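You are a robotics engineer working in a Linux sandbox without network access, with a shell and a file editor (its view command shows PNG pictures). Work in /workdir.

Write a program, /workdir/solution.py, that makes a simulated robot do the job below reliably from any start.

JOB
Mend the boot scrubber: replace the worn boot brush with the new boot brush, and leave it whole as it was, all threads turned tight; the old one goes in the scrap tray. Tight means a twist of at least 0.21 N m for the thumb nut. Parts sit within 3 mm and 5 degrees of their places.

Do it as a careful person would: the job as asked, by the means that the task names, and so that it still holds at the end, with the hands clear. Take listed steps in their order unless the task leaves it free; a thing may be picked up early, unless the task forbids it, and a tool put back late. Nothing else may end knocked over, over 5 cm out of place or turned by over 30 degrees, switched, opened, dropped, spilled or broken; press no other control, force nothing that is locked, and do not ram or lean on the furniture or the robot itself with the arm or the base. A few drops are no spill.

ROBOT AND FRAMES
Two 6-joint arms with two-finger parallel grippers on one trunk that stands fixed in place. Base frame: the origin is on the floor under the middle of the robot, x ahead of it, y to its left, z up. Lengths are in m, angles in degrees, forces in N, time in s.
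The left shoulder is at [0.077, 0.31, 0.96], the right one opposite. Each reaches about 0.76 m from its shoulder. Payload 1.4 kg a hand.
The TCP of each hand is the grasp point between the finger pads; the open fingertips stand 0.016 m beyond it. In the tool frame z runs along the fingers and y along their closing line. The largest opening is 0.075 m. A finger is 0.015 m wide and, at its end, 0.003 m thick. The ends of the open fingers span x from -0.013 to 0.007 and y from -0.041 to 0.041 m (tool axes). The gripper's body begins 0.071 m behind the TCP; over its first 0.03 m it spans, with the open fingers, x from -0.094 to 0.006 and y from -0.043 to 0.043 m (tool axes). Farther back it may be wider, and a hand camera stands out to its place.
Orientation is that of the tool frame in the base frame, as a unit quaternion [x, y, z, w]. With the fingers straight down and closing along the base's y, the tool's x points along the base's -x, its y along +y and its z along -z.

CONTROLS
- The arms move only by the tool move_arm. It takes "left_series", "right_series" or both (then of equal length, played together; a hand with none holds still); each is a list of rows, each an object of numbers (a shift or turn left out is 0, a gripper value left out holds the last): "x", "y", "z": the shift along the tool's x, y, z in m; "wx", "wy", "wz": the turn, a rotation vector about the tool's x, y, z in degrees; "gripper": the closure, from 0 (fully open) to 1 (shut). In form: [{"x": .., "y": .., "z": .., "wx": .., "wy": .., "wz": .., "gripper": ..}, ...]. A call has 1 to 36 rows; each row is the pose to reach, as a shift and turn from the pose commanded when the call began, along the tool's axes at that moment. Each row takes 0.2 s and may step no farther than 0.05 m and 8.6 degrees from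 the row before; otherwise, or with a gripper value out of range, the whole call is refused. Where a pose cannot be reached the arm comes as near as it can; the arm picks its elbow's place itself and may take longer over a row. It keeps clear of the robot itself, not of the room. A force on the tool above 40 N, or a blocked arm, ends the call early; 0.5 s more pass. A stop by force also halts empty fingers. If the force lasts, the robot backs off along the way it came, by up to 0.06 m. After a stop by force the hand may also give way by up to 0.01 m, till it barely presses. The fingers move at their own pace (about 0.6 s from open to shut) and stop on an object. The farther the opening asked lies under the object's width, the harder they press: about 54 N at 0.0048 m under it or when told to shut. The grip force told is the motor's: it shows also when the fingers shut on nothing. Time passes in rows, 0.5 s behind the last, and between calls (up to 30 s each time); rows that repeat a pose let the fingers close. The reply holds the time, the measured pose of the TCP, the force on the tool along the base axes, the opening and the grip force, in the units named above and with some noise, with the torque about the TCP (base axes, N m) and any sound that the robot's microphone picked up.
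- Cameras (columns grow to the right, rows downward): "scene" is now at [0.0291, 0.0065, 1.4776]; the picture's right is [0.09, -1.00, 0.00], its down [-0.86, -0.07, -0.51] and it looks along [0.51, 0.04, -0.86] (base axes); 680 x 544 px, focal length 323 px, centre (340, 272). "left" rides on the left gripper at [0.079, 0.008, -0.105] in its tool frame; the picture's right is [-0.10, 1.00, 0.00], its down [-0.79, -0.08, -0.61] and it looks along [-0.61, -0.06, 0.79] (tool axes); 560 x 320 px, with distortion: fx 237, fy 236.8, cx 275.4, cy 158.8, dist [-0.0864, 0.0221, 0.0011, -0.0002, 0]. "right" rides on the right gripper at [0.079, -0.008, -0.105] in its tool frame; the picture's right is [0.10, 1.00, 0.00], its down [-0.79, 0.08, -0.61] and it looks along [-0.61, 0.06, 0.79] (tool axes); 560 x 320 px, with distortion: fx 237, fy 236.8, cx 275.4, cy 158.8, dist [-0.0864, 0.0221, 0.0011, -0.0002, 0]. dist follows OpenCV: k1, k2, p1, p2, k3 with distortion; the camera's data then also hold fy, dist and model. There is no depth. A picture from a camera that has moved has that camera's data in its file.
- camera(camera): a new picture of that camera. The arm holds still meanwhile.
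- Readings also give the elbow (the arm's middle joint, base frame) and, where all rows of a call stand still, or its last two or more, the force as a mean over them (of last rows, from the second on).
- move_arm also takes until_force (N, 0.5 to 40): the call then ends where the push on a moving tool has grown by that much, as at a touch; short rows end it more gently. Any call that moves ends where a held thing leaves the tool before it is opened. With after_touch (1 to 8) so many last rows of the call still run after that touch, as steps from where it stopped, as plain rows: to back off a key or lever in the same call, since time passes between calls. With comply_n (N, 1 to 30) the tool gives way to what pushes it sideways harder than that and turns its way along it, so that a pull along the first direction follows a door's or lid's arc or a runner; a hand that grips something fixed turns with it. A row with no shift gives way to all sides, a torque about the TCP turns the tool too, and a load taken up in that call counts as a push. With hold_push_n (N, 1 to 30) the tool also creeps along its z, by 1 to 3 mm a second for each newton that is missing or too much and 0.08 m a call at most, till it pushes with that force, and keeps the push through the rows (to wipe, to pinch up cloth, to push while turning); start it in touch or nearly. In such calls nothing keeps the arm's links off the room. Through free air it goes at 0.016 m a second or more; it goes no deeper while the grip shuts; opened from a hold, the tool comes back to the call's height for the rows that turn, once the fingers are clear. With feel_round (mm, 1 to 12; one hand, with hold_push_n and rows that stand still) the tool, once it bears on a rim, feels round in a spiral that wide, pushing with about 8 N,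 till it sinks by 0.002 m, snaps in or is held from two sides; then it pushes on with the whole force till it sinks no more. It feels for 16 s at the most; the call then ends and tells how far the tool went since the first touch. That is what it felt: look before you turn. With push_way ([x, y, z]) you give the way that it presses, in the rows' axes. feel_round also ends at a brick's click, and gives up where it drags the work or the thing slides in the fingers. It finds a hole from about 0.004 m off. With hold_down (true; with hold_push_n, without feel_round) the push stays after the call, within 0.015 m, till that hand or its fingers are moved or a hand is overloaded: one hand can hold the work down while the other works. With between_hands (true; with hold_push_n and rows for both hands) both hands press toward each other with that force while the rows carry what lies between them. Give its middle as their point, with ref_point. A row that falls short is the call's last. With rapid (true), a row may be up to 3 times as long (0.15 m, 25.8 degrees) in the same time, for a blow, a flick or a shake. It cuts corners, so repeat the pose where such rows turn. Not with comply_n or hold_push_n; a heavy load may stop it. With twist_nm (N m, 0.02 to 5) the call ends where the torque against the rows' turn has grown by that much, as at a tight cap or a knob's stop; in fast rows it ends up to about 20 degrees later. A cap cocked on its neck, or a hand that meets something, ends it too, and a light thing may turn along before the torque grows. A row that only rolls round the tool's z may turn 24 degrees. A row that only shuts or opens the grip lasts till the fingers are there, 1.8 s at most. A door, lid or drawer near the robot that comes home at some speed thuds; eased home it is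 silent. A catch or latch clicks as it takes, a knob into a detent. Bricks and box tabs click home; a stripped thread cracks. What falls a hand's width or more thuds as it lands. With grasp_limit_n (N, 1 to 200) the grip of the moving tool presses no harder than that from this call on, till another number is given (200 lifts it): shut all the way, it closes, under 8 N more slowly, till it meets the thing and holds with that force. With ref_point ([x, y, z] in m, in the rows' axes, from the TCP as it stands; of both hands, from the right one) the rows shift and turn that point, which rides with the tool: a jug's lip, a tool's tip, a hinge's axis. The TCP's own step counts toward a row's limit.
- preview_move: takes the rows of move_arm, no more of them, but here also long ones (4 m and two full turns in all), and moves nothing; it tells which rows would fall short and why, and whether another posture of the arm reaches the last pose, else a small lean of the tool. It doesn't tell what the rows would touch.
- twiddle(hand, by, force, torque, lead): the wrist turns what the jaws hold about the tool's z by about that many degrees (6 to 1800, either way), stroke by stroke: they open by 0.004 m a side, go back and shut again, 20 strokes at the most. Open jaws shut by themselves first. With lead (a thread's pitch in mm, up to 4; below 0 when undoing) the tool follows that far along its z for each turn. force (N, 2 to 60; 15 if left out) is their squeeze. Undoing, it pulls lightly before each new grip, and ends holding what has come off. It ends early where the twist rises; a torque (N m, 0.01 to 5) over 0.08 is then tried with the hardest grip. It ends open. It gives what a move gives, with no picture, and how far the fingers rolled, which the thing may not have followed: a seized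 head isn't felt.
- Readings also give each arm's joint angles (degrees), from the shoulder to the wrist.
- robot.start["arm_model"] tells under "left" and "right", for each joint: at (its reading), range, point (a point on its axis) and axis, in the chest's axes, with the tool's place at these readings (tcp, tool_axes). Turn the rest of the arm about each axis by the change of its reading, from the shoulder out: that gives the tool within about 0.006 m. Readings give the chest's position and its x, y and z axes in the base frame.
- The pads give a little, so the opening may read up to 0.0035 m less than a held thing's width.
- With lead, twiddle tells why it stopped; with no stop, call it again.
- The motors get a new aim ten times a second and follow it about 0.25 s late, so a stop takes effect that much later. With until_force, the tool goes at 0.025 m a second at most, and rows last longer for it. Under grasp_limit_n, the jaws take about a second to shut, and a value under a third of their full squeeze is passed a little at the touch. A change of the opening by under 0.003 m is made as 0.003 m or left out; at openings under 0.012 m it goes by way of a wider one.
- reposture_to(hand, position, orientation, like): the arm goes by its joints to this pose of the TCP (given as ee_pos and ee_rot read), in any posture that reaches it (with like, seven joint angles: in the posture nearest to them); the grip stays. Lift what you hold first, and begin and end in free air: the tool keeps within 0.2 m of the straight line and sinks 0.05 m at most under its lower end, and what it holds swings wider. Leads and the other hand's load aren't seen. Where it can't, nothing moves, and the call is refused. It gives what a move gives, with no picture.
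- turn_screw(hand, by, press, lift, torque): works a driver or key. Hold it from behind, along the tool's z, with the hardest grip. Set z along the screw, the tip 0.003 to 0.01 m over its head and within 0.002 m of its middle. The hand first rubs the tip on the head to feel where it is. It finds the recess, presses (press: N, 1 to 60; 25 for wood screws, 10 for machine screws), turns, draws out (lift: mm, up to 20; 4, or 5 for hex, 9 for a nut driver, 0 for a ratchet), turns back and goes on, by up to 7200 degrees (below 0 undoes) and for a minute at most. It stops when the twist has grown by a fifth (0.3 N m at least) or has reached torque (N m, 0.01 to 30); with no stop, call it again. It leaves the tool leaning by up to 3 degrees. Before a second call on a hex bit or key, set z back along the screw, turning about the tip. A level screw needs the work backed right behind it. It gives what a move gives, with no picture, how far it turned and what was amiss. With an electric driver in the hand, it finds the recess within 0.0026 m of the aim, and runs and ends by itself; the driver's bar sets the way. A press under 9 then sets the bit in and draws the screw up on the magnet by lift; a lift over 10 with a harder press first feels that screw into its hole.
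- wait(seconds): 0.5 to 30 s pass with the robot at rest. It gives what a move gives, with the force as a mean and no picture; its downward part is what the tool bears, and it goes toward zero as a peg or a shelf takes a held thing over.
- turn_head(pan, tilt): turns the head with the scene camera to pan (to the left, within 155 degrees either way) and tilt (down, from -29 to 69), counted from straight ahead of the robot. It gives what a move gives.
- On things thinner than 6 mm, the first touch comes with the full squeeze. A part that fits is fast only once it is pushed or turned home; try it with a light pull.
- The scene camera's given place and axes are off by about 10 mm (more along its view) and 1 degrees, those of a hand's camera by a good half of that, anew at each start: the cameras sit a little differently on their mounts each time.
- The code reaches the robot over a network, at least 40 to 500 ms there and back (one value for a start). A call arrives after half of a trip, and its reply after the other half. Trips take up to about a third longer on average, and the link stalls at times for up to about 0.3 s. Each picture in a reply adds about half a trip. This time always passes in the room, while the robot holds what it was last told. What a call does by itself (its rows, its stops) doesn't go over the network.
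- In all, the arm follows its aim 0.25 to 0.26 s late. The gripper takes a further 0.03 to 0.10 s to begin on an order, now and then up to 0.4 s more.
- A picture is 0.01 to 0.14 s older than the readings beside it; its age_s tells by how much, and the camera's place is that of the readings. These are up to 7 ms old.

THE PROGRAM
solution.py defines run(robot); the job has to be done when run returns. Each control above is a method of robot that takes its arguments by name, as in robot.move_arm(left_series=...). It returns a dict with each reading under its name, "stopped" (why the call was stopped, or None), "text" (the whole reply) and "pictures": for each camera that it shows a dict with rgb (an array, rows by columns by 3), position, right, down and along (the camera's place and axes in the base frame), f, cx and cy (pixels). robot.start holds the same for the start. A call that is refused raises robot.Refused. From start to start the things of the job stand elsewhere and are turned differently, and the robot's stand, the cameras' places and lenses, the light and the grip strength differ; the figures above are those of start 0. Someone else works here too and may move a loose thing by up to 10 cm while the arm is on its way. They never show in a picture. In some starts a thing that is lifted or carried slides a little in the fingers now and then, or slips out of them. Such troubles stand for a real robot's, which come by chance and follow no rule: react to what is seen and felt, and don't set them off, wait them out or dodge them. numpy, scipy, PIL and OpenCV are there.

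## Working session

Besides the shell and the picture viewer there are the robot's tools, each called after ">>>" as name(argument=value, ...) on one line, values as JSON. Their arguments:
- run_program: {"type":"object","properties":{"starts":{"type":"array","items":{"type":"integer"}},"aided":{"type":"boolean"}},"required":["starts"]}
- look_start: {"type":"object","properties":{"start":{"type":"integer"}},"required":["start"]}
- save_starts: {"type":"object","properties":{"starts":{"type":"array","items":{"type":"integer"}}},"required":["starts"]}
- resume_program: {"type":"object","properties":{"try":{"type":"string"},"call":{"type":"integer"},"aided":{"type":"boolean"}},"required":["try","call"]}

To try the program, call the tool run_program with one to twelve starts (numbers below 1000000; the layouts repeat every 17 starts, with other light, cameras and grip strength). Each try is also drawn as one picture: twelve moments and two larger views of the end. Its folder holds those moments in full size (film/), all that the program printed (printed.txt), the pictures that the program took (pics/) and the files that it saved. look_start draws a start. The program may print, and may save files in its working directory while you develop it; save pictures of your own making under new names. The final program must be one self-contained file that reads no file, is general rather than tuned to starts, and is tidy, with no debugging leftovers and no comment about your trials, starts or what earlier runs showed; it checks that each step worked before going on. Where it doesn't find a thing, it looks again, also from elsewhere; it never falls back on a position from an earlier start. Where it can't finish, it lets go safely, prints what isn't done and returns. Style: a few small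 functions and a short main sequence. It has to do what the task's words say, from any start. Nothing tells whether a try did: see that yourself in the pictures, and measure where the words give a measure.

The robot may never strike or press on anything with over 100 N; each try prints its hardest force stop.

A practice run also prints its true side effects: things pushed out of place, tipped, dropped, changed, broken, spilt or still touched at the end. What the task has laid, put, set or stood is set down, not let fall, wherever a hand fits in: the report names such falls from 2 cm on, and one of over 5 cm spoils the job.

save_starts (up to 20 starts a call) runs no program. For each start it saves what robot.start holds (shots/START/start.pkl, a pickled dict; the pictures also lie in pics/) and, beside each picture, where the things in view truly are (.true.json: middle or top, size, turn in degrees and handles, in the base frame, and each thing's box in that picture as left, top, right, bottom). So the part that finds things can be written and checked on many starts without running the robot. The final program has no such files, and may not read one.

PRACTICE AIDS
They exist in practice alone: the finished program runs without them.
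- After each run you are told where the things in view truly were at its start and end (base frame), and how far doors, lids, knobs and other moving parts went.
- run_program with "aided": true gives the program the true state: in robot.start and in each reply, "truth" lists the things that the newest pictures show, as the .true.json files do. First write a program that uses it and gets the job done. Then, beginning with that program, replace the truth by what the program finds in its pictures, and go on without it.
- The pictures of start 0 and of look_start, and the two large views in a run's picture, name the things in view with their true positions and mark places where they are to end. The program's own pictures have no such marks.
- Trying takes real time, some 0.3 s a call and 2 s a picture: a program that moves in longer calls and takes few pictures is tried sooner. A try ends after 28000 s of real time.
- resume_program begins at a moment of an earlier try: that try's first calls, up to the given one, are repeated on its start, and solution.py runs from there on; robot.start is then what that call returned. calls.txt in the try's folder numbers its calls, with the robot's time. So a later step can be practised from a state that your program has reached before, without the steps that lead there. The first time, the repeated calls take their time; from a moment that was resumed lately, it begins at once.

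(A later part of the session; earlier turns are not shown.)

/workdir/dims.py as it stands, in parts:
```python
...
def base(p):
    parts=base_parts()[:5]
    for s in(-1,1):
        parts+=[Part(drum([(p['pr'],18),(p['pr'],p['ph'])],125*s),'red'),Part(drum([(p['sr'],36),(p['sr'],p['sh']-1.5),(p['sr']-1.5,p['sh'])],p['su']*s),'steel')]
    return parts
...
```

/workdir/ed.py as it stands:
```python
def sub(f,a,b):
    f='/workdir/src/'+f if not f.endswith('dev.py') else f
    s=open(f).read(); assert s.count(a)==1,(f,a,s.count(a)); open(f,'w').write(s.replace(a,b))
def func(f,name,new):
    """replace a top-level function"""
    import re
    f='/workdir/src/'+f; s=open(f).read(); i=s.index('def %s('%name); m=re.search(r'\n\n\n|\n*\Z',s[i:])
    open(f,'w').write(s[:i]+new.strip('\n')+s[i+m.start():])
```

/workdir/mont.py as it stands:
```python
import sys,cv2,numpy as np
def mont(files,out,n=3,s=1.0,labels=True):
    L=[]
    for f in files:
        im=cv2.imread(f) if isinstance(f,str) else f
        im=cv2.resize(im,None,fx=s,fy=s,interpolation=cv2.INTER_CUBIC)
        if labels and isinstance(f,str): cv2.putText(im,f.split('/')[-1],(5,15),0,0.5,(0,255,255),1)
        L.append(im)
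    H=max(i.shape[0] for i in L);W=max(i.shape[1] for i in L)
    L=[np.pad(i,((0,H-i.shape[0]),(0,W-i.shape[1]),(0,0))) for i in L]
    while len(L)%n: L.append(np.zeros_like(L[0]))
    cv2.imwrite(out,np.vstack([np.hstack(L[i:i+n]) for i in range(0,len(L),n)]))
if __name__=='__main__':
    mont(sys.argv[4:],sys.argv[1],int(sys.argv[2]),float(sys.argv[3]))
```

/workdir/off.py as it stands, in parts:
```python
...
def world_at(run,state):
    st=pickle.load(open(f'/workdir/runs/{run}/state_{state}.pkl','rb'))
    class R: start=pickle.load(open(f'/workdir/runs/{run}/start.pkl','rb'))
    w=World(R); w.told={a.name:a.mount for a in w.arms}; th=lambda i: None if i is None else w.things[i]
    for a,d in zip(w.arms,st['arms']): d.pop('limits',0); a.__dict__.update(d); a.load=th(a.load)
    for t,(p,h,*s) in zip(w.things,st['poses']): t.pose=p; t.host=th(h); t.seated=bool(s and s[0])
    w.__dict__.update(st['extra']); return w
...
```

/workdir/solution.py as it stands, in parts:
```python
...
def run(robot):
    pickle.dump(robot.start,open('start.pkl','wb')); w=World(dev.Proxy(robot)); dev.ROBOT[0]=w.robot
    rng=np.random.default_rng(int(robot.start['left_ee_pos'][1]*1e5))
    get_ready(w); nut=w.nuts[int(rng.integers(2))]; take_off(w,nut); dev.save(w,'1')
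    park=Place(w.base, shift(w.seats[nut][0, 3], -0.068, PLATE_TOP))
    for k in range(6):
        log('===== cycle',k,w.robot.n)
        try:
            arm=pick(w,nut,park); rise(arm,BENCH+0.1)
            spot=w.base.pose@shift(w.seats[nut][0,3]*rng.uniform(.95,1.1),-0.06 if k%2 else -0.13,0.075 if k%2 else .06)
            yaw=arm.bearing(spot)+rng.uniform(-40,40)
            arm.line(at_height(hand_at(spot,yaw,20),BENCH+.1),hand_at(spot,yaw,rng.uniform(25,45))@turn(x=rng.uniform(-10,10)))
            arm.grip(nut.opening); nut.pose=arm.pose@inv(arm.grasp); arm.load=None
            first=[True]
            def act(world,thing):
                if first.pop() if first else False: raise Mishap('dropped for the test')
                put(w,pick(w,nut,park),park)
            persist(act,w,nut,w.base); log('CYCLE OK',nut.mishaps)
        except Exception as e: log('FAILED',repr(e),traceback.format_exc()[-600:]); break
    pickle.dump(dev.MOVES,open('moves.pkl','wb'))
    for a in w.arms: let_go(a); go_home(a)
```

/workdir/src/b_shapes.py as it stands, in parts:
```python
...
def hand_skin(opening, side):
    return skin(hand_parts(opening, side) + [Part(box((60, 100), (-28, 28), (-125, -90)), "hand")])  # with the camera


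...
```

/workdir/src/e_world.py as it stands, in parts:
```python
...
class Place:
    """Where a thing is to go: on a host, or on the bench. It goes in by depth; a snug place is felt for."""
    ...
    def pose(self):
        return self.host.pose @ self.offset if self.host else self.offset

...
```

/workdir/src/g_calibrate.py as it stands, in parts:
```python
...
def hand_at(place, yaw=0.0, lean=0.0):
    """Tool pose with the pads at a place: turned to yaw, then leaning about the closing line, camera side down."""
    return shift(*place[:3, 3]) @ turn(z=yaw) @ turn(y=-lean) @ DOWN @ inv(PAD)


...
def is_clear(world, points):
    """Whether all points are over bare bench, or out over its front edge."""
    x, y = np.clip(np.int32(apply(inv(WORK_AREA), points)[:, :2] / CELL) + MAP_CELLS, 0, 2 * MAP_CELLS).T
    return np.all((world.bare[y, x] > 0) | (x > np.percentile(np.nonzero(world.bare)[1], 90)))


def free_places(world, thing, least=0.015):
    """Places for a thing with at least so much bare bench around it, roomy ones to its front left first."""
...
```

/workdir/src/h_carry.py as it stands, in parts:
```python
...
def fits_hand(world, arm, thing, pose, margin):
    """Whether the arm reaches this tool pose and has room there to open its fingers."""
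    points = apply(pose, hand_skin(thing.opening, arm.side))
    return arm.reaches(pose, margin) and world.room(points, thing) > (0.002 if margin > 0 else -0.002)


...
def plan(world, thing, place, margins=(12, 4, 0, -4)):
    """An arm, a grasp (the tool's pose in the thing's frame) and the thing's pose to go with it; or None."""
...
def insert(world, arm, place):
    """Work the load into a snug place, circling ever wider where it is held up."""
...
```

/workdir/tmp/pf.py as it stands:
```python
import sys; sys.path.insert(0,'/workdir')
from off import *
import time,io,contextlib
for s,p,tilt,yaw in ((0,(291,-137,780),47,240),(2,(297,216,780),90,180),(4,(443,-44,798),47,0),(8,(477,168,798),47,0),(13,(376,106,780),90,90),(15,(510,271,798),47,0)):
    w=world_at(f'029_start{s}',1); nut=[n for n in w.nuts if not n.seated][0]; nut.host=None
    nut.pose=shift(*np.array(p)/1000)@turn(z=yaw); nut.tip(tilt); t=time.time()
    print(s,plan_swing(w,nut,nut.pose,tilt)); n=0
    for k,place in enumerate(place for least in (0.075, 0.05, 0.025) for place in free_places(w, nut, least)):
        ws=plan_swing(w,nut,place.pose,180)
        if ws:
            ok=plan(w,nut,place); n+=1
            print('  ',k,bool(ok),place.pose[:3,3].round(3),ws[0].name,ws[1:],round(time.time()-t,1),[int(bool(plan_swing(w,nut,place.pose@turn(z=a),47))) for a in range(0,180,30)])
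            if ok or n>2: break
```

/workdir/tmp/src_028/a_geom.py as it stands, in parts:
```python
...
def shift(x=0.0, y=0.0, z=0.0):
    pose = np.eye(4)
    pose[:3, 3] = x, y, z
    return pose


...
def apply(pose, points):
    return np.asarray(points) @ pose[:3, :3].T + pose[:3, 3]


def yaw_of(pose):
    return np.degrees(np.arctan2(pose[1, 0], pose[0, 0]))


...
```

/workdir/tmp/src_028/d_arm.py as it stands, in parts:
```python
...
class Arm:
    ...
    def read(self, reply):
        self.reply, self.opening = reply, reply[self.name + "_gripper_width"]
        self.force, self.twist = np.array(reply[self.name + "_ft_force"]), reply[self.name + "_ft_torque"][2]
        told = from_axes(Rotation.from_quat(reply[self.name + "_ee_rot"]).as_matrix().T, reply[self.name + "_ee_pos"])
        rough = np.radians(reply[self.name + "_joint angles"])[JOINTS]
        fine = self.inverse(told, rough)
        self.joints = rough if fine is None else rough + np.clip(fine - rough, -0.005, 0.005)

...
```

```bash
cd /workdir && python - <<'E'
from ed import *
func('j_fallen.py','plan_swing','''
def plan_swing(world, nut, pose, tilt):
    """An arm, a yaw and two leans between which the hand, over bare bench, turns a nut toward upright; or None."""
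    arms = sorted(world.arms, key=lambda arm: -arm.side * pose[1, 3])
    angles = range(0, 180, 30) if tilt == 180 else [0]
    spans = [(-38, 38)] if tilt == 180 else [(-24, 24), (-10, 35), (-35, 10), (5, 35), (-35, -5)]
    for span, arm, angle, way in product(spans, arms, angles, (1, -1)):
        yaw, leans = yaw_of(pose) + angle + 90 - 90 * way, span[::way]
        hands = [hand_at(pose @ shift(z=nut.hold), yaw, lean) for lean in leans]
        points = np.vstack([apply(hand, hand_skin(nut.opening, arm.side)) for hand in hands])
        low = points[points[:, 2] < BENCH + 0.05]
        if all(fits_hand(world, arm, nut, hand, 4) for hand in hands) and is_clear(world, low):
            return arm, yaw, *leans
    return None
''')
E
python tmp/pf.py | grep -v ^plan
```

```text
0 None
   12 True [0.381 0.538 0.78 ] left (np.float64(300.0), -38, 38) 1.8 [1, 1, 1, 1, 1, 1]
2 None
   12 True [0.354 0.547 0.78 ] left (np.float64(330.0), -38, 38) 1.4 [1, 1, 1, 1, 1, 1]
4 None
   16 True [0.426 0.52  0.78 ] left (np.float64(300.0), -38, 38) 2.2 [1, 1, 1, 1, 1, 1]
8 None
   12 True [0.48 0.52 0.78] left (np.float64(300.0), -38, 38) 1.8 [1, 1, 0, 0, 1, 1]
13 None
   12 True [0.426 0.457 0.78 ] left (np.float64(300.0), -38, 38) 1.6 [1, 1, 1, 1, 1, 1]
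15 None
   84 True [0.435 0.574 0.78 ] left (np.float64(300.0), -38, 38) 10.0 [1, 1, 1, 0, 1, 1]
```

```bash
cd /workdir && cat > tmp/pg.py <<'E'
import sys,glob,io,contextlib; sys.path.insert(0,'/workdir')
from off import *
seen=set()
for f in sorted(glob.glob('runs/02[1239]_start*/state_1.pkl'))[::-1]:
    run=f.split('/')[1]; lay=int(run.split('start')[1])%17
    if lay in seen: continue
    try: w=world_at(run,1)
    except Exception as e: continue
    if w.bare is None: continue
    seen.add(lay); out=[]
    with contextlib.redirect_stdout(io.StringIO()):
      for nut in w.nuts:
        keep=nut.pose,nut.host; nut.host=None; x=w.seats[nut][0,3]
        for d in ((x,-.068,PLATE_TOP),(x,.06,PLATE_TOP),(x*1.5,0,0)):
            nut.pose=w.base.pose@shift(*d); nut.tip(180)
            pl=next((p for k,p in zip(range(150),(p for least in (0.075, 0.05, 0.025) for p in free_places(w, nut, least))) if plan_swing(w,nut,p.pose,180) and plan(w,nut,p)),None)
            if not pl: out.append('nofetch'); continue
            nut.tip(0); nut.pose=pl.pose
            a=plan(w,nut,Place(w.base, w.seats[nut] @ shift(z=THREAD_LENGTH), 0.0095, snug=True)); b=plan(w,nut,Place(w.base, shift(x, -0.068, PLATE_TOP)))
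            out.append('%.2f%s%s'%(pl.pose[1,3],'S' if a else '-','P' if b else '-'))
        nut.pose,nut.host=keep
    print(lay,run,w.base.pose[:2,3].round(2),out,flush=True)
E
timeout 570 python tmp/pg.py
```

```text
8 029_start8 [0.52 0.05] ['0.52SP', '0.52SP', '0.52SP', '0.52SP', '0.57SP', '0.52SP']
4 029_start4 [0.51 0.06] ['0.52SP', '0.52SP', '0.52SP', '0.52SP', '0.52SP', '0.52SP']
2 029_start2 [0.4 0.1] ['0.55SP', '0.55SP', '0.55SP', '0.55SP', '0.55SP', '0.55SP']
15 029_start15 [0.53 0.15] ['0.57SP', '0.62SP', '0.59SP', '0.57SP', '0.62SP', '0.57SP']
```

```bash
cd /workdir && sed -i 's/range(150)/range(30)/' tmp/pg.py && sed -i 's/^seen=set()/seen={8,4,2,15}/' tmp/pg.py && (timeout 2400 python tmp/pg.py > tmp/pg.txt 2>&1 &) ; sed -i 's/for k in range(6):/for k in range(5):/; s/rng.uniform(25,45))@turn(x=rng.uniform(-10,10))/rng.uniform(32,50))@turn(x=rng.uniform(-12,12))/' solution.py; grep -n "uniform" solution.py
```

```text
12:            spot=w.base.pose@shift(w.seats[nut][0,3]*rng.uniform(.95,1.1),-0.06 if k%2 else -0.13,0.075 if k%2 else .06)
13:            yaw=arm.bearing(spot)+rng.uniform(-40,40)
14:            arm.line(at_height(hand_at(spot,yaw,20),BENCH+.1),hand_at(spot,yaw,rng.uniform(32,50))@turn(x=rng.uniform(-12,12)))
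```

>>> run_program(starts=[0,2,4,8,13,15], aided=true)

```text
start 0: the program ran to its end; ended at 1008 s after 701 calls; force stops 0; side effects: none; picture: runs/030_start0/film.png
truly, at the start (base frame, m): scrubber base middle [0.438, -0.03, 0.819], turned -102.0 degrees; new boot brush middle [0.424, 0.309, 0.802], turned -112.0 degrees; scraper frame middle [0.438, -0.03, 0.828], turned -102.0 degrees; thumb nut middle [0.464, 0.093, 0.828], turned -102.0 degrees; thumb nut middle [0.412, -0.152, 0.828], turned -102.0 degrees; worn boot brush middle [0.438, -0.03, 0.818], turned -102.0 degrees; scrap top [0.442, -0.294, 0.784], turned -91.0 degrees; scrap tray middle [0.442, -0.294, 0.795], turned -91.0 degrees; right bench drawer middle [0.456, -0.237, 0.662], slid to 0.0 (shut 0.0, open 0.33); middle bench drawer middle [0.456, 0.27, 0.662], slid to 0.0 (shut 0.0, open 0.33)
truly, at the end (base frame, m): scrubber base middle [0.438, -0.03, 0.819], turned -102.0 degrees; new boot brush middle [0.424, 0.309, 0.802], turned -112.0 degrees; scraper frame middle [0.438, -0.03, 0.828], turned -102.0 degrees; thumb nut middle [0.463, 0.092, 0.828], turned -102.0 degrees; thumb nut middle [0.347, -0.137, 0.807], turned 137.0 degrees; worn boot brush middle [0.438, -0.03, 0.818], turned -102.0 degrees; scrap top [0.442, -0.294, 0.784], turned -91.0 degrees; scrap tray middle [0.442, -0.294, 0.795], turned -91.0 degrees; sole brush middle [0.6, -0.43, 0.797], turned -70.0 degrees; right bench drawer middle [0.456, -0.237, 0.662], slid to 0.0 (shut 0.0, open 0.33); middle bench drawer middle [0.456, 0.27, 0.662], slid to 0.0 (shut 0.0, open 0.33)
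truly, parts that move: right bench drawer slides from 0 (shut) to 330 (open) mm: 0 at the start, 0 to 0 on the way, 0 at the end; middle bench drawer slides from 0 (shut) to 330 (open) mm: 0 at the start, 0 to 0 on the way, 0 at the end; left bench drawer slides from 0 (shut) to 330 (open) mm: 0 at the start, 0 to 0 on the way, 0 at the end; left small cupboard door turns from 0 (shut) to 112 (open) degrees: 0 at the start, 0 to 0 on the way, 0 at the end; right small cupboard door turns from 0 (shut) to 112 (open) degrees: 0 at the start, 0 to 0 on the way, 0 at the end
Trying again: dropped for the test.
Trying again: dropped for the test.
Trying again: dropped for the test.
Trying again: dropped for the test.
Trying again: the right nut is not where it was.
Trying again: the right nut is not where it was.
Trying again: dropped for the test.
Trying again: the right nut has moved.
Trying again: the right nut is not where it was.
Trying again: the right nut slipped or met something.

start 2: the program ran to its end; ended at 479 s after 371 calls; force stops 0; side effects: none; picture: runs/030_start2/film.png
truly, at the start (base frame, m): scrubber base middle [0.399, 0.114, 0.819], turned -91.0 degrees; new boot brush middle [0.426, 0.403, 0.802], turned 35.0 degrees; scraper frame middle [0.399, 0.114, 0.828], turned -91.0 degrees; thumb nut middle [0.402, 0.239, 0.828], turned -91.0 degrees; thumb nut middle [0.396, -0.011, 0.828], turned -91.0 degrees; worn boot brush middle [0.399, 0.114, 0.818], turned -91.0 degrees; scrap top [0.37, -0.197, 0.784], turned -84.0 degrees; scrap tray middle [0.37, -0.197, 0.795], turned -84.0 degrees; sole brush middle [0.55, -0.33, 0.797], turned -70.0 degrees; right bench drawer middle [0.406, -0.137, 0.662], slid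 to 0.0 (shut 0.0, open 0.33); steel water bowl middle [0.73, -0.355, 0.813], turned -90.0 degrees; scrubber leaflet middle [0.645, 0.079, 0.913], turned -88.0 degrees; middle bench drawer middle [0.406, 0.37, 0.662], slid to 0.0 (shut 0.0, open 0.33); olive duster middle [0.606, 0.484, 0.793], its own corners [[0.668, 0.546, 0.781], [0.549, 0.525, 0.782], [0.549, 0.455, 0.782], [0.67, 0.449, 0.782]], 36% lying open
truly, at the end (base frame, m): scrubber base middle [0.399, 0.114, 0.819], turned -91.0 degrees; new boot brush middle [0.426, 0.403, 0.802], turned 35.0 degrees; scraper frame middle [0.399, 0.114, 0.828], turned -91.0 degrees; thumb nut middle [0.336, 0.241, 0.807], turned -120.0 degrees; thumb nut middle [0.396, -0.011, 0.828], turned -91.0 degrees; worn boot brush middle [0.399, 0.114, 0.818], turned -91.0 degrees; scrap top [0.37, -0.197, 0.784], turned -84.0 degrees; scrap tray middle [0.37, -0.197, 0.795], turned -84.0 degrees; sole brush middle [0.55, -0.33, 0.797], turned -70.0 degrees; middle bench drawer middle [0.406, 0.37, 0.662], slid to 0.0 (shut 0.0, open 0.33); right bench drawer middle [0.406, -0.137, 0.662], slid to 0.0 (shut 0.0, open 0.33)
truly, parts that move: right bench drawer slides from 0 (shut) to 330 (open) mm: 0 at the start, 0 to 0 on the way, 0 at the end; middle bench drawer slides from 0 (shut) to 330 (open) mm: 0 at the start, 0 to 0 on the way, 0 at the end; left small cupboard door turns from 0 (shut) to 112 (open) degrees: 0 at the start, 0 to 0 on the way, 0 at the end; right small cupboard door turns from 0 (shut) to 112 (open) degrees: 0 at the start, 0 to 0 on the way, 0 at the end
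Trying again: dropped for the test.
Trying again: dropped for the test.
Trying again: dropped for the test.
Trying again: dropped for the test.
Trying again: dropped for the test.

start 4: the program ran to its end; ended at 731 s after 433 calls; force stops 0; side effects: none; picture: runs/030_start4/film.png
truly, at the start (base frame, m): scrubber base middle [0.506, 0.064, 0.819], turned -100.0 degrees; new boot brush middle [0.563, 0.328, 0.802], turned -22.0 degrees; scraper frame middle [0.506, 0.064, 0.828], turned -100.0 degrees; thumb nut middle [0.527, 0.187, 0.828], turned -100.0 degrees; thumb nut middle [0.486, -0.06, 0.828], turned -100.0 degrees; worn boot brush middle [0.506, 0.064, 0.818], turned -100.0 degrees; scrap top [0.474, -0.292, 0.784], turned -92.0 degrees; scrap tray middle [0.474, -0.292, 0.795], turned -92.0 degrees; right bench drawer middle [0.506, -0.187, 0.662], slid to 0.0 (shut 0.0, open 0.33); middle bench drawer middle [0.506, 0.32, 0.662], slid to 0.0 (shut 0.0, open 0.33)
truly, at the end (base frame, m): scrubber base middle [0.506, 0.065, 0.819], turned -100.0 degrees; new boot brush middle [0.563, 0.328, 0.802], turned -22.0 degrees; scraper frame middle [0.506, 0.065, 0.828], turned -100.0 degrees; thumb nut middle [0.528, 0.188, 0.828], turned -100.0 degrees; thumb nut middle [0.416, -0.046, 0.807], turned 157.0 degrees; worn boot brush middle [0.506, 0.065, 0.818], turned -100.0 degrees; scrap top [0.474, -0.292, 0.784], turned -92.0 degrees; scrap tray middle [0.474, -0.292, 0.795], turned -92.0 degrees; middle bench drawer middle [0.506, 0.32, 0.662], slid to 0.0 (shut 0.0, open 0.33)
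truly, parts that move: right bench drawer slides from 0 (shut) to 330 (open) mm: 0 at the start, 0 to 0 on the way, 0 at the end; middle bench drawer slides from 0 (shut) to 330 (open) mm: 0 at the start, 0 to 0 on the way, 0 at the end; left small cupboard door turns from 0 (shut) to 112 (open) degrees: 0 at the start, 0 to 0 on the way, 0 at the end; right small cupboard door turns from 0 (shut) to 112 (open) degrees: 0 at the start, 0 to 0 on the way, 0 at the end
Trying again: dropped for the test.
Trying again: dropped for the test.
Trying again: dropped for the test.
Trying again: dropped for the test.
Trying again: dropped for the test.
Trying again: the fingers missed the right nut.

start 8: the program ran to its end; ended at 497 s after 379 calls; force stops 0; side effects: none; picture: runs/030_start8/film.png
truly, at the start (base frame, m): scrubber base middle [0.513, 0.036, 0.819], turned -96.0 degrees; new boot brush middle [0.467, 0.331, 0.802], turned -40.0 degrees; scraper frame middle [0.513, 0.036, 0.828], turned -96.0 degrees; thumb nut middle [0.527, 0.16, 0.828], turned -96.0 degrees; thumb nut middle [0.5, -0.088, 0.828], turned -96.0 degrees; worn boot brush middle [0.513, 0.036, 0.818], turned -96.0 degrees; scrap top [0.475, -0.252, 0.784], turned -88.0 degrees; scrap tray middle [0.475, -0.252, 0.795], turned -88.0 degrees; middle bench drawer middle [0.506, 0.32, 0.662], slid to 0.0 (shut 0.0, open 0.33); right bench drawer middle [0.506, -0.187, 0.662], slid to 0.0 (shut 0.0, open 0.33)
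truly, at the end (base frame, m): scrubber base middle [0.513, 0.036, 0.819], turned -96.0 degrees; new boot brush middle [0.467, 0.331, 0.802], turned -40.0 degrees; scraper frame middle [0.513, 0.036, 0.828], turned -96.0 degrees; thumb nut middle [0.461, 0.168, 0.807], turned -95.0 degrees; thumb nut middle [0.499, -0.088, 0.828], turned -96.0 degrees; worn boot brush middle [0.513, 0.036, 0.818], turned -96.0 degrees; scrap top [0.475, -0.252, 0.784], turned -88.0 degrees; scrap tray middle [0.475, -0.252, 0.795], turned -88.0 degrees; middle bench drawer middle [0.506, 0.32, 0.662], slid to 0.0 (shut 0.0, open 0.33)
truly, parts that move: middle bench drawer slides from 0 (shut) to 330 (open) mm: 0 at the start, 0 to 0 on the way, 0 at the end; right bench drawer slides from 0 (shut) to 330 (open) mm: 0 at the start, 0 to 0 on the way, 0 at the end; left small cupboard door turns from 0 (shut) to 112 (open) degrees: 0 at the start, 0 to 0 on the way, 0 at the end; right small cupboard door turns from 0 (shut) to 112 (open) degrees: 0 at the start, 0 to 0 on the way, 0 at the end
Trying again: dropped for the test.
Trying again: dropped for the test.
Trying again: dropped for the test.
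Trying again: dropped for the test.
Trying again: dropped for the test.

start 13: the program ran to its end; ended at 512 s after 364 calls; force stops 2, the hardest at 40 N; side effects: none; picture: runs/030_start13/film.png
truly, at the start (base frame, m): scrubber base middle [0.511, 0.021, 0.819], turned -82.0 degrees; new boot brush middle [0.498, 0.281, 0.802], turned -161.0 degrees; scraper frame middle [0.511, 0.021, 0.828], turned -82.0 degrees; thumb nut middle [0.493, 0.145, 0.828], turned -82.0 degrees; thumb nut middle [0.529, -0.103, 0.828], turned -82.0 degrees; worn boot brush middle [0.511, 0.021, 0.818], turned -82.0 degrees; scrap top [0.462, -0.251, 0.784], turned -90.0 degrees; scrap tray middle [0.462, -0.251, 0.795], turned -90.0 degrees; right bench drawer middle [0.506, -0.187, 0.662], slid to 0.0 (shut 0.0, open 0.33)
truly, at the end (base frame, m): 
truly, parts that move: right bench drawer slides from 0 (shut) to 330 (open) mm: 0 at the start, 0 to 0 on the way, 0 at the end; middle bench drawer slides from 0 (shut) to 330 (open) mm: 0 at the start, 0 to 0 on the way, 0 at the end; left small cupboard door turns from 0 (shut) to 112 (open) degrees: 0 at the start, 0 to 0 on the way, 0 at the end; right small cupboard door turns from 0 (shut) to 112 (open) degrees: 0 at the start, 0 to 0 on the way, 0 at the end
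Trying again: dropped for the test.
Trying again: the left nut slipped or met something.
Trying again: the fingers missed the left nut.
Trying again: the fingers missed the left nut.
Trying again: the fingers missed the left nut.
Trying again: the fingers missed the left nut.
Trying again: the fingers missed the left nut.
Trying again: the fingers missed the left nut.
Trying again: the fingers missed the left nut.
Trying again: the fingers missed the left nut.

start 15: the program ran to its end; ended at 552 s after 409 calls; force stops 0; side effects: none; picture: runs/030_start15/film.png
truly, at the start (base frame, m): scrubber base middle [0.532, 0.142, 0.819], turned -104.0 degrees; new boot brush middle [0.519, 0.381, 0.802], turned 168.0 degrees; scraper frame middle [0.532, 0.142, 0.828], turned -104.0 degrees; thumb nut middle [0.563, 0.263, 0.828], turned -104.0 degrees; thumb nut middle [0.502, 0.021, 0.828], turned -104.0 degrees; worn boot brush middle [0.532, 0.142, 0.818], turned -104.0 degrees; scrap top [0.526, -0.2, 0.784], turned -91.0 degrees; scrap tray middle [0.526, -0.2, 0.795], turned -91.0 degrees
truly, at the end (base frame, m): scrubber base middle [0.532, 0.142, 0.819], turned -104.0 degrees; new boot brush middle [0.519, 0.381, 0.802], turned 168.0 degrees; scraper frame middle [0.532, 0.142, 0.828], turned -104.0 degrees; thumb nut middle [0.496, 0.28, 0.807], turned -58.0 degrees; thumb nut middle [0.502, 0.021, 0.828], turned -104.0 degrees; worn boot brush middle [0.532, 0.142, 0.818], turned -104.0 degrees; scrap top [0.526, -0.2, 0.784], turned -91.0 degrees; scrap tray middle [0.526, -0.2, 0.795], turned -91.0 degrees
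truly, parts that move: middle bench drawer slides from 0 (shut) to 330 (open) mm: 0 at the start, 0 to 0 on the way, 0 at the end; left small cupboard door turns from 0 (shut) to 112 (open) degrees: 0 at the start, 0 to 0 on the way, 0 at the end; right bench drawer slides from 0 (shut) to 330 (open) mm: 0 at the start, 0 to 0 on the way, 0 at the end; right small cupboard door turns from 0 (shut) to 112 (open) degrees: 0 at the start, 0 to 0 on the way, 0 at the end
Trying again: dropped for the test.
Trying again: dropped for the test.
Trying again: dropped for the test.
Trying again: dropped for the test.
Trying again: dropped for the test.
```

```bash
cd /workdir && cat tmp/pg.txt; cat > story.py <<'E'
import sys,re
L=open(f'runs/{sys.argv[1]}/dbg.txt').read().split('\n'); out=''
for i,l in enumerate(L):
    if l.startswith('===== cycle'): out+='\n'+l[6:]+': '
    elif l.startswith('lies'):
        f=eval(l[5:l.index(']')+1]); tr=[t for t in eval(L[i+1].split('truth')[1]) if t[3]<825] if 'truth' in L[i+1] else []
        other=next((x for x in f if x[1]!=f[0][1]),(0,'-'))
        out+=f'<{f[0][1]} {f[0][0]}/{other[0]} T{tr[0][5] if tr else "?"}> '
    elif l.startswith('swing'): out+='fetch ' if 'None' in l else 'swing '
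    elif l.startswith('MISHAP') and 'test' not in l: out+='!'+l[11:].replace('right nut','').replace('left nut','')+'! '
    elif l.startswith(('CYCLE','FAILED')): out+=l[:60]
print(out)
E
for s in 0 2 4 8 13 15; do echo -n "### $s"; python story.py 030_start$s; done
```

```text
13 029_start13 [0.51 0.02] ['0.46SP', '0.46SP', '0.47SP', '0.46SP', 'nofetch', 'nofetch']
0 029_start0 [ 0.44 -0.03] ['0.54SP', '0.54SP', '0.54SP', '0.54SP', 'nofetch', 'nofetch']
14 023_start65 [ 0.33 -0.05] ['0.36SP', '0.36SP', '0.36SP', '0.36SP', '0.36SP', '0.36SP']
11 023_start62 [ 0.42 -0.01] ['0.48SP', '0.48SP', '0.48SP', '0.48SP', '0.48SP', '0.48SP']
10 023_start61 [0.36 0.1 ] ['0.49SP', '0.49SP', '0.53SP', '0.49SP', '0.49SP', '0.49SP']
9 023_start60 [ 0.41 -0.05] ['0.38SP', '0.38SP', '0.38SP', '0.38SP', '0.38SP', '0.38SP']
7 023_start58 [0.46 0.07] ['0.39SP', '0.40SP', '0.46SP', '0.39SP', '0.39SP', '0.39SP']
5 023_start56 [0.44 0.09] ['nofetch', 'nofetch', 'nofetch', 'nofetch', 'nofetch', 'nofetch']
3 023_start54 [0.45 0.01] ['0.37SP', '0.37SP', '0.40SP', '0.37SP', '0.37SP', '0.37SP']
1 023_start52 [0.31 0.09] ['0.52SP', '0.52SP', '0.52SP', '0.52SP', '0.52SP', '0.52SP']
16 023_start50 [ 0.39 -0.08] ['0.29SP', '0.29SP', '0.30SP', '0.29SP', '0.29SP', '0.29SP']
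### 0
cycle 0 116: <47 0.73/0.4 T46> fetch <47 0.9/0 T47> swing <0 1.0/0.66 T0> CYCLE OK 1
cycle 1 239: <0 0.84/0.59 T0> CYCLE OK 1
cycle 2 292: <0 0.88/0.68 T0> CYCLE OK 1
cycle 3 342: <47 0.81/0 T47> fetch ! is not where it was! <47 0.84/0 T47> fetch ! is not where it was! <47 0.77/0 T47> fetch <0 0.94/0.65 T0> CYCLE OK 3
cycle 4 474: <47 0.9/0 T47> fetch ! has moved! <47 0.87/0 T47> fetch <90 0.79/0.52 T90> swing ! is not where it was! <90 0.81/0.54 T90> swing <47 0.8/0 T47> swing <0 1.0/0.65 T0> ! slipped or met something! <0 1.0/0.66 T0> CYCLE OK 4
### 2
cycle 0 118: <0 0.99/0.69 T0> CYCLE OK 1
cycle 1 169: <0 0.94/0.65 T0> CYCLE OK 1
cycle 2 219: <0 1.0/0.68 T0> CYCLE OK 1
cycle 3 270: <0 0.96/0.67 T0> CYCLE OK 1
cycle 4 320: <0 0.99/0.69 T0> CYCLE OK 1
### 4
cycle 0 125: <0 1.0/0.72 T0> CYCLE OK 1
cycle 1 178: <0 0.96/0.59 T0> CYCLE OK 1
cycle 2 233: <0 0.96/0.7 T0> CYCLE OK 1
cycle 3 292: <0 0.89/0.56 T0> CYCLE OK 1
cycle 4 348: <0 0.95/0.7 T0> !fingers missed the ! <0 0.89/0.73 T0> CYCLE OK 2
### 8
cycle 0 118: <0 1.0/0.68 T0> CYCLE OK 1
cycle 1 169: <0 0.99/0.72 T0> CYCLE OK 1
cycle 2 220: <0 1.0/0.7 T0> CYCLE OK 1
cycle 3 273: <0 0.99/0.69 T0> CYCLE OK 1
cycle 4 326: <0 1.0/0.69 T0> CYCLE OK 1
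### 13
cycle 0 125: <47 0.88/0.5 T47> fetch ! slipped or met something! <180 1.0/0.77 T180> fetch !fingers missed the ! <180 0.97/0.78 T178> fetch !fingers missed the ! <180 1.0/0.78 T180> fetch !fingers missed the ! <180 0.95/0.8 T180> fetch !fingers missed the ! <180 0.98/0.77 T179> fetch !fingers missed the ! <180 0.98/0.78 T180> fetch !fingers missed the ! <180 0.95/0.78 T180> fetch !fingers missed the ! <180 0.94/0.8 T180> fetch !fingers missed the ! FAILED Failed('the left nut is not in its place') Traceback 
### 15
cycle 0 133: <0 0.97/0.69 T0> CYCLE OK 1
cycle 1 187: <0 0.96/0.69 T0> CYCLE OK 1
cycle 2 240: <0 0.97/0.69 T0> CYCLE OK 1
cycle 3 295: <0 0.97/0.69 T0> CYCLE OK 1
cycle 4 354: <0 0.99/0.69 T0> CYCLE OK 1
```

```bash
cd /workdir && sed -n '/===== cycle 0/,$p' runs/030_start13/dbg.txt | awk '/^lies/{f=1} f' | awk '/^look/ && prevlook {c++; if(c>1) next} /^look/{prevlook=1} !/^look/{prevlook=0;c=0} {print}' | grep -av "^cand\|truth [0-9]" | cut -c1-175 | head -84
```

```text
lies [(0.88, 47, -102), (0.85, 47, -107), (0.51, 47, -171), (0.51, 47, 125), (0.5, 90, -84)] [364.22 119.   779.93]
    truth [('thumb nut', 366, 117, 792, -162.0, 47), ('thumb nut', 529, -102, 828, -82.0, 0)]
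swing 47 None
plan left nut left 5 0 8.861349498779134 -13.843291700997298
plan left nut left 5 0 8.861349498779134 -13.843291700997298
  t253.4 l n 1 [301.82 154.09 904.63] F [ 2.1 -0.6  0.7] Tz 0.0 w 48.6 g 0.1 
  t254.4 l n 2 [354.41 123.3  903.46] F [-5.3  2.4 -1.7] Tz -0.06 w 48.6 g 0.1 {'rapid': True}
look left nut 0.97 [ 0.52 -0.57 -0.08  0.32 -0.09 -0.68] fit (169, 38)
  t256.2 l n 5 [358.96 119.84 834.24] F [0.3 0.9 0.9] Tz 0.01 w 48.6 g 0.1 
look left nut 0.96 [-0.3  -2.12  0.09  0.16 -0.13 -0.34] fit (170, 55)
  t258.2 l n 6 [361.72 119.23 814.13] F [-0.1  1.3  1.5] Tz -0.05 w 48.6 g 0.0 
  t259.4 l n 3 [359.86 117.53 811.73] F [0.6 0.6 1.2] Tz -0.01 w 48.6 g 0.2 
  t260.6 l n 3 [359.94 117.54 813.25] F [-2.9  1.9  0.7] Tz 0.06 w 48.6 g 0.1 
  t261.7 l n 3 [361.11 118.23 810.87] F [-1.9  1.2  8.6] Tz -0.04 w 48.3 g 0.3 
  t262.9 l n 1 [356.65 102.22 817.49] F [-3.6 -0.6 13.8] Tz -0.06 w 11.2 g 59.9 
  t265.9 l n 12 [362.75 114.23 902.49] F [-0.2  0.  -2.6] Tz -0.01 w 10.5 g 60.0 
MISHAP the left nut slipped or met something
  t266.7 l n 1 [362.85 114.23 902.49] F [ 0.8  0.2 -2.8] Tz 0.05 w 10.5 g 60.4 
  t267.7 l n 2 [365.22 114.17 899.76] F [-2.1  0.4 -0.6] Tz 0.05 w 10.5 g 60.6 
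  t268.5 l n 1 [365.6  114.5  900.04] F [ 0.4 -0.8 -1.3] Tz 0.04 w 10.5 g 59.9 
  t269.5 l n 1 [365.4  114.49 900.05] F [-0.4  0.9 -1.5] Tz 0.0 w 48.6 g 0.0 
  t271.1 l n 5 [450.21  65.6  968.07] F [-7.4  3.5 -2.5] Tz 0.03 w 48.6 g 0.0 {'rapid': True}
look scrubber 0.9 [ 0.74 -0.7  -0.09 -0.1  -0.13 -0.12] fit (171, 411)
look scrubber 0.89 [ 0.74  5.3   0.55 -0.27 -0.04 -0.12] fit (172, 411)
  t274.0 l n 6 [299.51  88.77 959.32] F [ 0.3  1.2 -0.5] Tz -0.03 w 48.6 g 0.0 {'rapid': True}
  t276.3 l n 8 [353.06 186.03 955.42] F [ 0.9 -1.3  1.2] Tz 0.03 w 48.6 g 0.1 {'rapid': True}
  t277.8 l n 4 [301.87 154.33 956.66] F [ 4.6 -2.1  1.7] Tz -0.05 w 48.6 g 0.0 {'rapid': True}
spots (0.63, [355.0, 83.0, 780.0])
    truth [('thumb nut', 357, 82, 788, 117.0, 180), ('thumb nut', 529, -102, 828, -82.0, 0)]
  t279.4 l n 4 [284.47  65.63 901.9 ] F [-1.4  1.9  1.7] Tz -0.07 w 48.6 g 0.1 {'rapid': True}
  t281.7 l n 8 [349.29 156.49 903.93] F [-1.  -0.7 -1.2] Tz 0.05 w 48.6 g 0.1 {'rapid': True}
  t283.3 l n 4 [298.25 125.29 906.67] F [ 4.5 -2.   1. ] Tz 0.0 w 48.6 g 0.0 {'rapid': True}
look left nut 0.76 [-4.18 -1.25  0.04 -0.05 -0.13  0.49] fit (173, 25)
look left nut 0.8 [ 1.13  5.77 -0.01 -0.01  0.22 -1.35] fit (174, 25)
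lies [(1.0, 180, 0), (0.77, 0, -1), (0.49, 47, 29), (0.48, 90, 49), (0.48, 90, 167)] [355.97  82.33 779.96]
    truth [('thumb nut', 357, 82, 788, 117.0, 180), ('thumb nut', 529, -102, 828, -82.0, 0)]
swing 180 None
plan left nut left 5 0 16.782500088452707 -13.843291700997298
plan left nut left 5 0 16.782500088452707 -13.843291700997298
  t288.5 l n 1 [297.85 125.19 906.47] F [ 2.4 -2.3 -0.2] Tz -0.03 w 48.6 g 0.0 
  t289.5 l n 2 [345.64  85.96 905.64] F [-4.   3.  -0.8] Tz -0.05 w 48.6 g 0.0 {'rapid': True}
look left nut 1.0 [ 0.13  2.76  0.02  0.03 -0.21  0.35] fit (251, 31)
  t291.3 l n 5 [352.77  85.38 835.84] F [-0.6 -0.3  0.8] Tz 0.02 w 48.6 g 0.0 
look left nut 1.0 [ 0.32 -0.92  0.09 -0.05 -0.26 -0.02] fit (252, 40)
  t293.2 l n 6 [353.3   85.62 813.58] F [-0.1  0.1  1.3] Tz 0.0 w 48.6 g 0.0 
  t294.4 l n 3 [353.72  85.81 805.03] F [-0.5  0.8  6.7] Tz -0.03 w 48.6 g 0.0 
  t295.6 l n 1 [351.43  87.68 810.05] F [-2.4  2.4  8.4] Tz -0.04 w 16.3 g 59.7 
MISHAP the fingers missed the left nut
  t296.8 l n 1 [353.66  88.5  804.06] F [-0.7  1.9  6.7] Tz -0.05 w 74.5 g 0.1 
  t298.2 l n 4 [351.71  89.03 901.79] F [ 0.   0.  -2.4] Tz -0.04 w 74.8 g 0.1 
  t299.8 l n 5 [447.19  60.5  967.41] F [-8.   4.1 -4.3] Tz 0.04 w 74.8 g 0.0 {'rapid': True}
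look scrubber 0.87 [-1.54  1.48 -0.08  0.04 -0.01  0.75] fit (253, 415)
look scrubber 0.88 [ 1.46  4.48  0.46 -0.24 -0.05  0.75] fit (254, 415)
look scrubber 0.1 [ 5.38  2.29  1.81  1.81 -1.02 -0.34] fit (255, 286)
  t302.6 l n 6 [288.71  61.92 958.31] F [ 4.3 -3.8  2.3] Tz -0.03 w 74.8 g 0.0 {'rapid': True}
  t305.0 l n 8 [353.06 155.65 955.44] F [ 1.3 -2.1  0.5] Tz 0.07 w 74.8 g 0.0 {'rapid': True}
  t306.5 l n 4 [298.06 127.38 955.15] F [ 2.7 -2.   2. ] Tz -0.07 w 74.8 g 0.1 {'rapid': True}
spots (0.64, [357.0, 90.0, 780.0])
    truth [('thumb nut', 358, 85, 789, 116.0, 178), ('thumb nut', 529, -103, 828, -81.0, 0)]
  t308.0 l n 4 [286.37  72.74 904.46] F [ 1.1 -0.7  2.4] Tz -0.01 w 74.8 g 0.1 {'rapid': True}
  t310.4 l n 8 [349.82 162.64 904.45] F [-2.7  0.6 -0.9] Tz 0.04 w 74.8 g 0.1 {'rapid': True}
  t312.0 l n 4 [298.6  131.99 906.56] F [ 1.1  1.2 -0.7] Tz -0.02 w 74.8 g 0.2 {'rapid': True}
look left nut 0.76 [-4.96 -5.42  0.04 -0.01 -0.19  1.09] fit (256, 25)
look left nut 0.8 [ 0.58  1.88 -0.03  0.1  -0.08 -1.12] fit (257, 25)
lies [(0.97, 180, 0), (0.78, 0, -1), (0.48, 90, 167), (0.48, 90, -6), (0.48, 47, 34)] [356.8   85.21 779.96]
    truth [('thumb nut', 358, 85, 789, 116.0, 178), ('thumb nut', 529, -103, 828, -81.0, 0)]
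swing 180 None
plan left nut left 5 0 16.438860128786416 -13.843291700997298
plan left nut left 5 0 16.438860128786416 -13.843291700997298
  t317.8 l n 1 [298.12 131.59 906.55] F [ 1.5 -1.3  0.8] Tz 0.0 w 48.6 g 0.0 
  t318.8 l n 2 [345.24  90.24 906.11] F [-4.3  4.4 -1.5] Tz -0.05 w 48.6 g 0.0 {'rapid': True}
look left nut 1.0 [-0.25  0.72  0.04 -0.03 -0.14  0.19] fit (334, 31)
  t320.6 l n 5 [352.25  86.07 832.69] F [ 1.6 -1.6  0.6] Tz 0.05 w 48.6 g 0.3 
look left nut 1.0 [ 0.64  0.74  0.18 -0.05 -0.33  0.02] fit (335, 40)
  t322.6 l n 6 [356.23  87.24 813.2 ] F [-0.3 -0.9  1.6] Tz 0.06 w 48.6 g 0.1 
  t323.8 l n 3 [354.59  86.22 812.6 ] F [ 2.8 -1.6 -0.5] Tz -0.05 w 48.6 g 0.1 
  t325.0 l n 3 [354.33  88.02 812.97] F [ 2.9 -2.7 -0.1] Tz 0.01 w 48.6 g 0.2 
  t326.1 l n 3 [354.71  87.53 805.74] F [-4.   2.7  3.2] Tz 0.06 w 48.6 g 0.1 
  t327.3 l n 1 [353.55  86.53 809.75] F [-3.8  2.4  8.7] Tz 0.0 w 16.7 g 60.3 
MISHAP the fingers missed the left nut
  t328.5 l n 1 [355.38  86.95 802.86] F [-1.2  2.1  3.1] Tz -0.01 w 75.1 g 0.0 
  t329.9 l n 4 [354.5   88.49 905.07] F [-0.5  1.2 -2.3] Tz -0.01 w 75.1 g 0.1 
  t331.5 l n 5 [448.48  60.65 965.43] F [-8.5  4.8 -4.3] Tz 0.0 w 75.1 g 0.0 {'rapid': True}
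look scrubber 0.89 [ 0.39 -0.12 -0.29  0.02  0.11  0.15] fit (336, 418)
```

```bash
cd /workdir && python mont.py tmp/m.png 2 0.62 runs/030_start13/fits/169.jpg runs/030_start13/fits/170.jpg runs/030_start13/fits/251.jpg runs/030_start13/fits/252.jpg; grep -an "topped\|stopped\|force" runs/030_start13/dbg.txt | cut -c1-260 | head; sed -n '/===== cycle 4/,$p' runs/030_start4/dbg.txt | grep -a -B7 "fingers missed" | cut -c1-150
```

```text
683:  t358.0 l n 1 [354.66  85.35 807.29] F [ 0.1 -1.3  1. ] Tz -0.04 w 47.3 g 0.1  stops so far: 1, the hardest at 40 N stopped in row 1 (left hand): the force on the tool passed its limit at 40 N (the readings are from after the stop); the commanded pose is 
901:  t419.4 l n 1 [353.97  81.55 805.48] F [ 1.4 -0.9 -1.2] Tz -0.04 w 57.5 g 0.0  stops so far: 2, the hardest at 40 N stopped in row 1 (left hand): the force on the tool passed its limit at 40 N (the readings are from after the stop); the commanded pose is 
  t641.7 r n 5 [356.22 -22.28 835.5 ] F [-0.8  0.4  2.1] Tz 0.02 w 48.6 g 0.1 
look right nut 0.85 [ 0.1   0.72  0.39 -0.03 -0.07  0.  ] fit (551, 40)
  t644.3 r n 6 [358.77 -21.95 814.54] F [-0.6  0.5  1.6] Tz 0.0 w 48.6 g 0.1 
  t645.8 r n 3 [359.41 -22.76 814.04] F [0.9 1.9 2.4] Tz -0.01 w 48.6 g 0.1 
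  t647.2 r n 3 [358.6  -24.14 814.65] F [3.  3.2 0.6] Tz 0.04 w 48.6 g 0.3 
  t648.7 r n 3 [357.69 -23.34 812.19] F [-0.9  0.5  9. ] Tz 0.06 w 48.6 g 0.1 
  t650.1 r n 1 [350.79 -11.4  815.15] F [-5.4  0.9  9.2] Tz 0.22 w 0.0 g 43.5 
MISHAP the fingers missed the right nut
```

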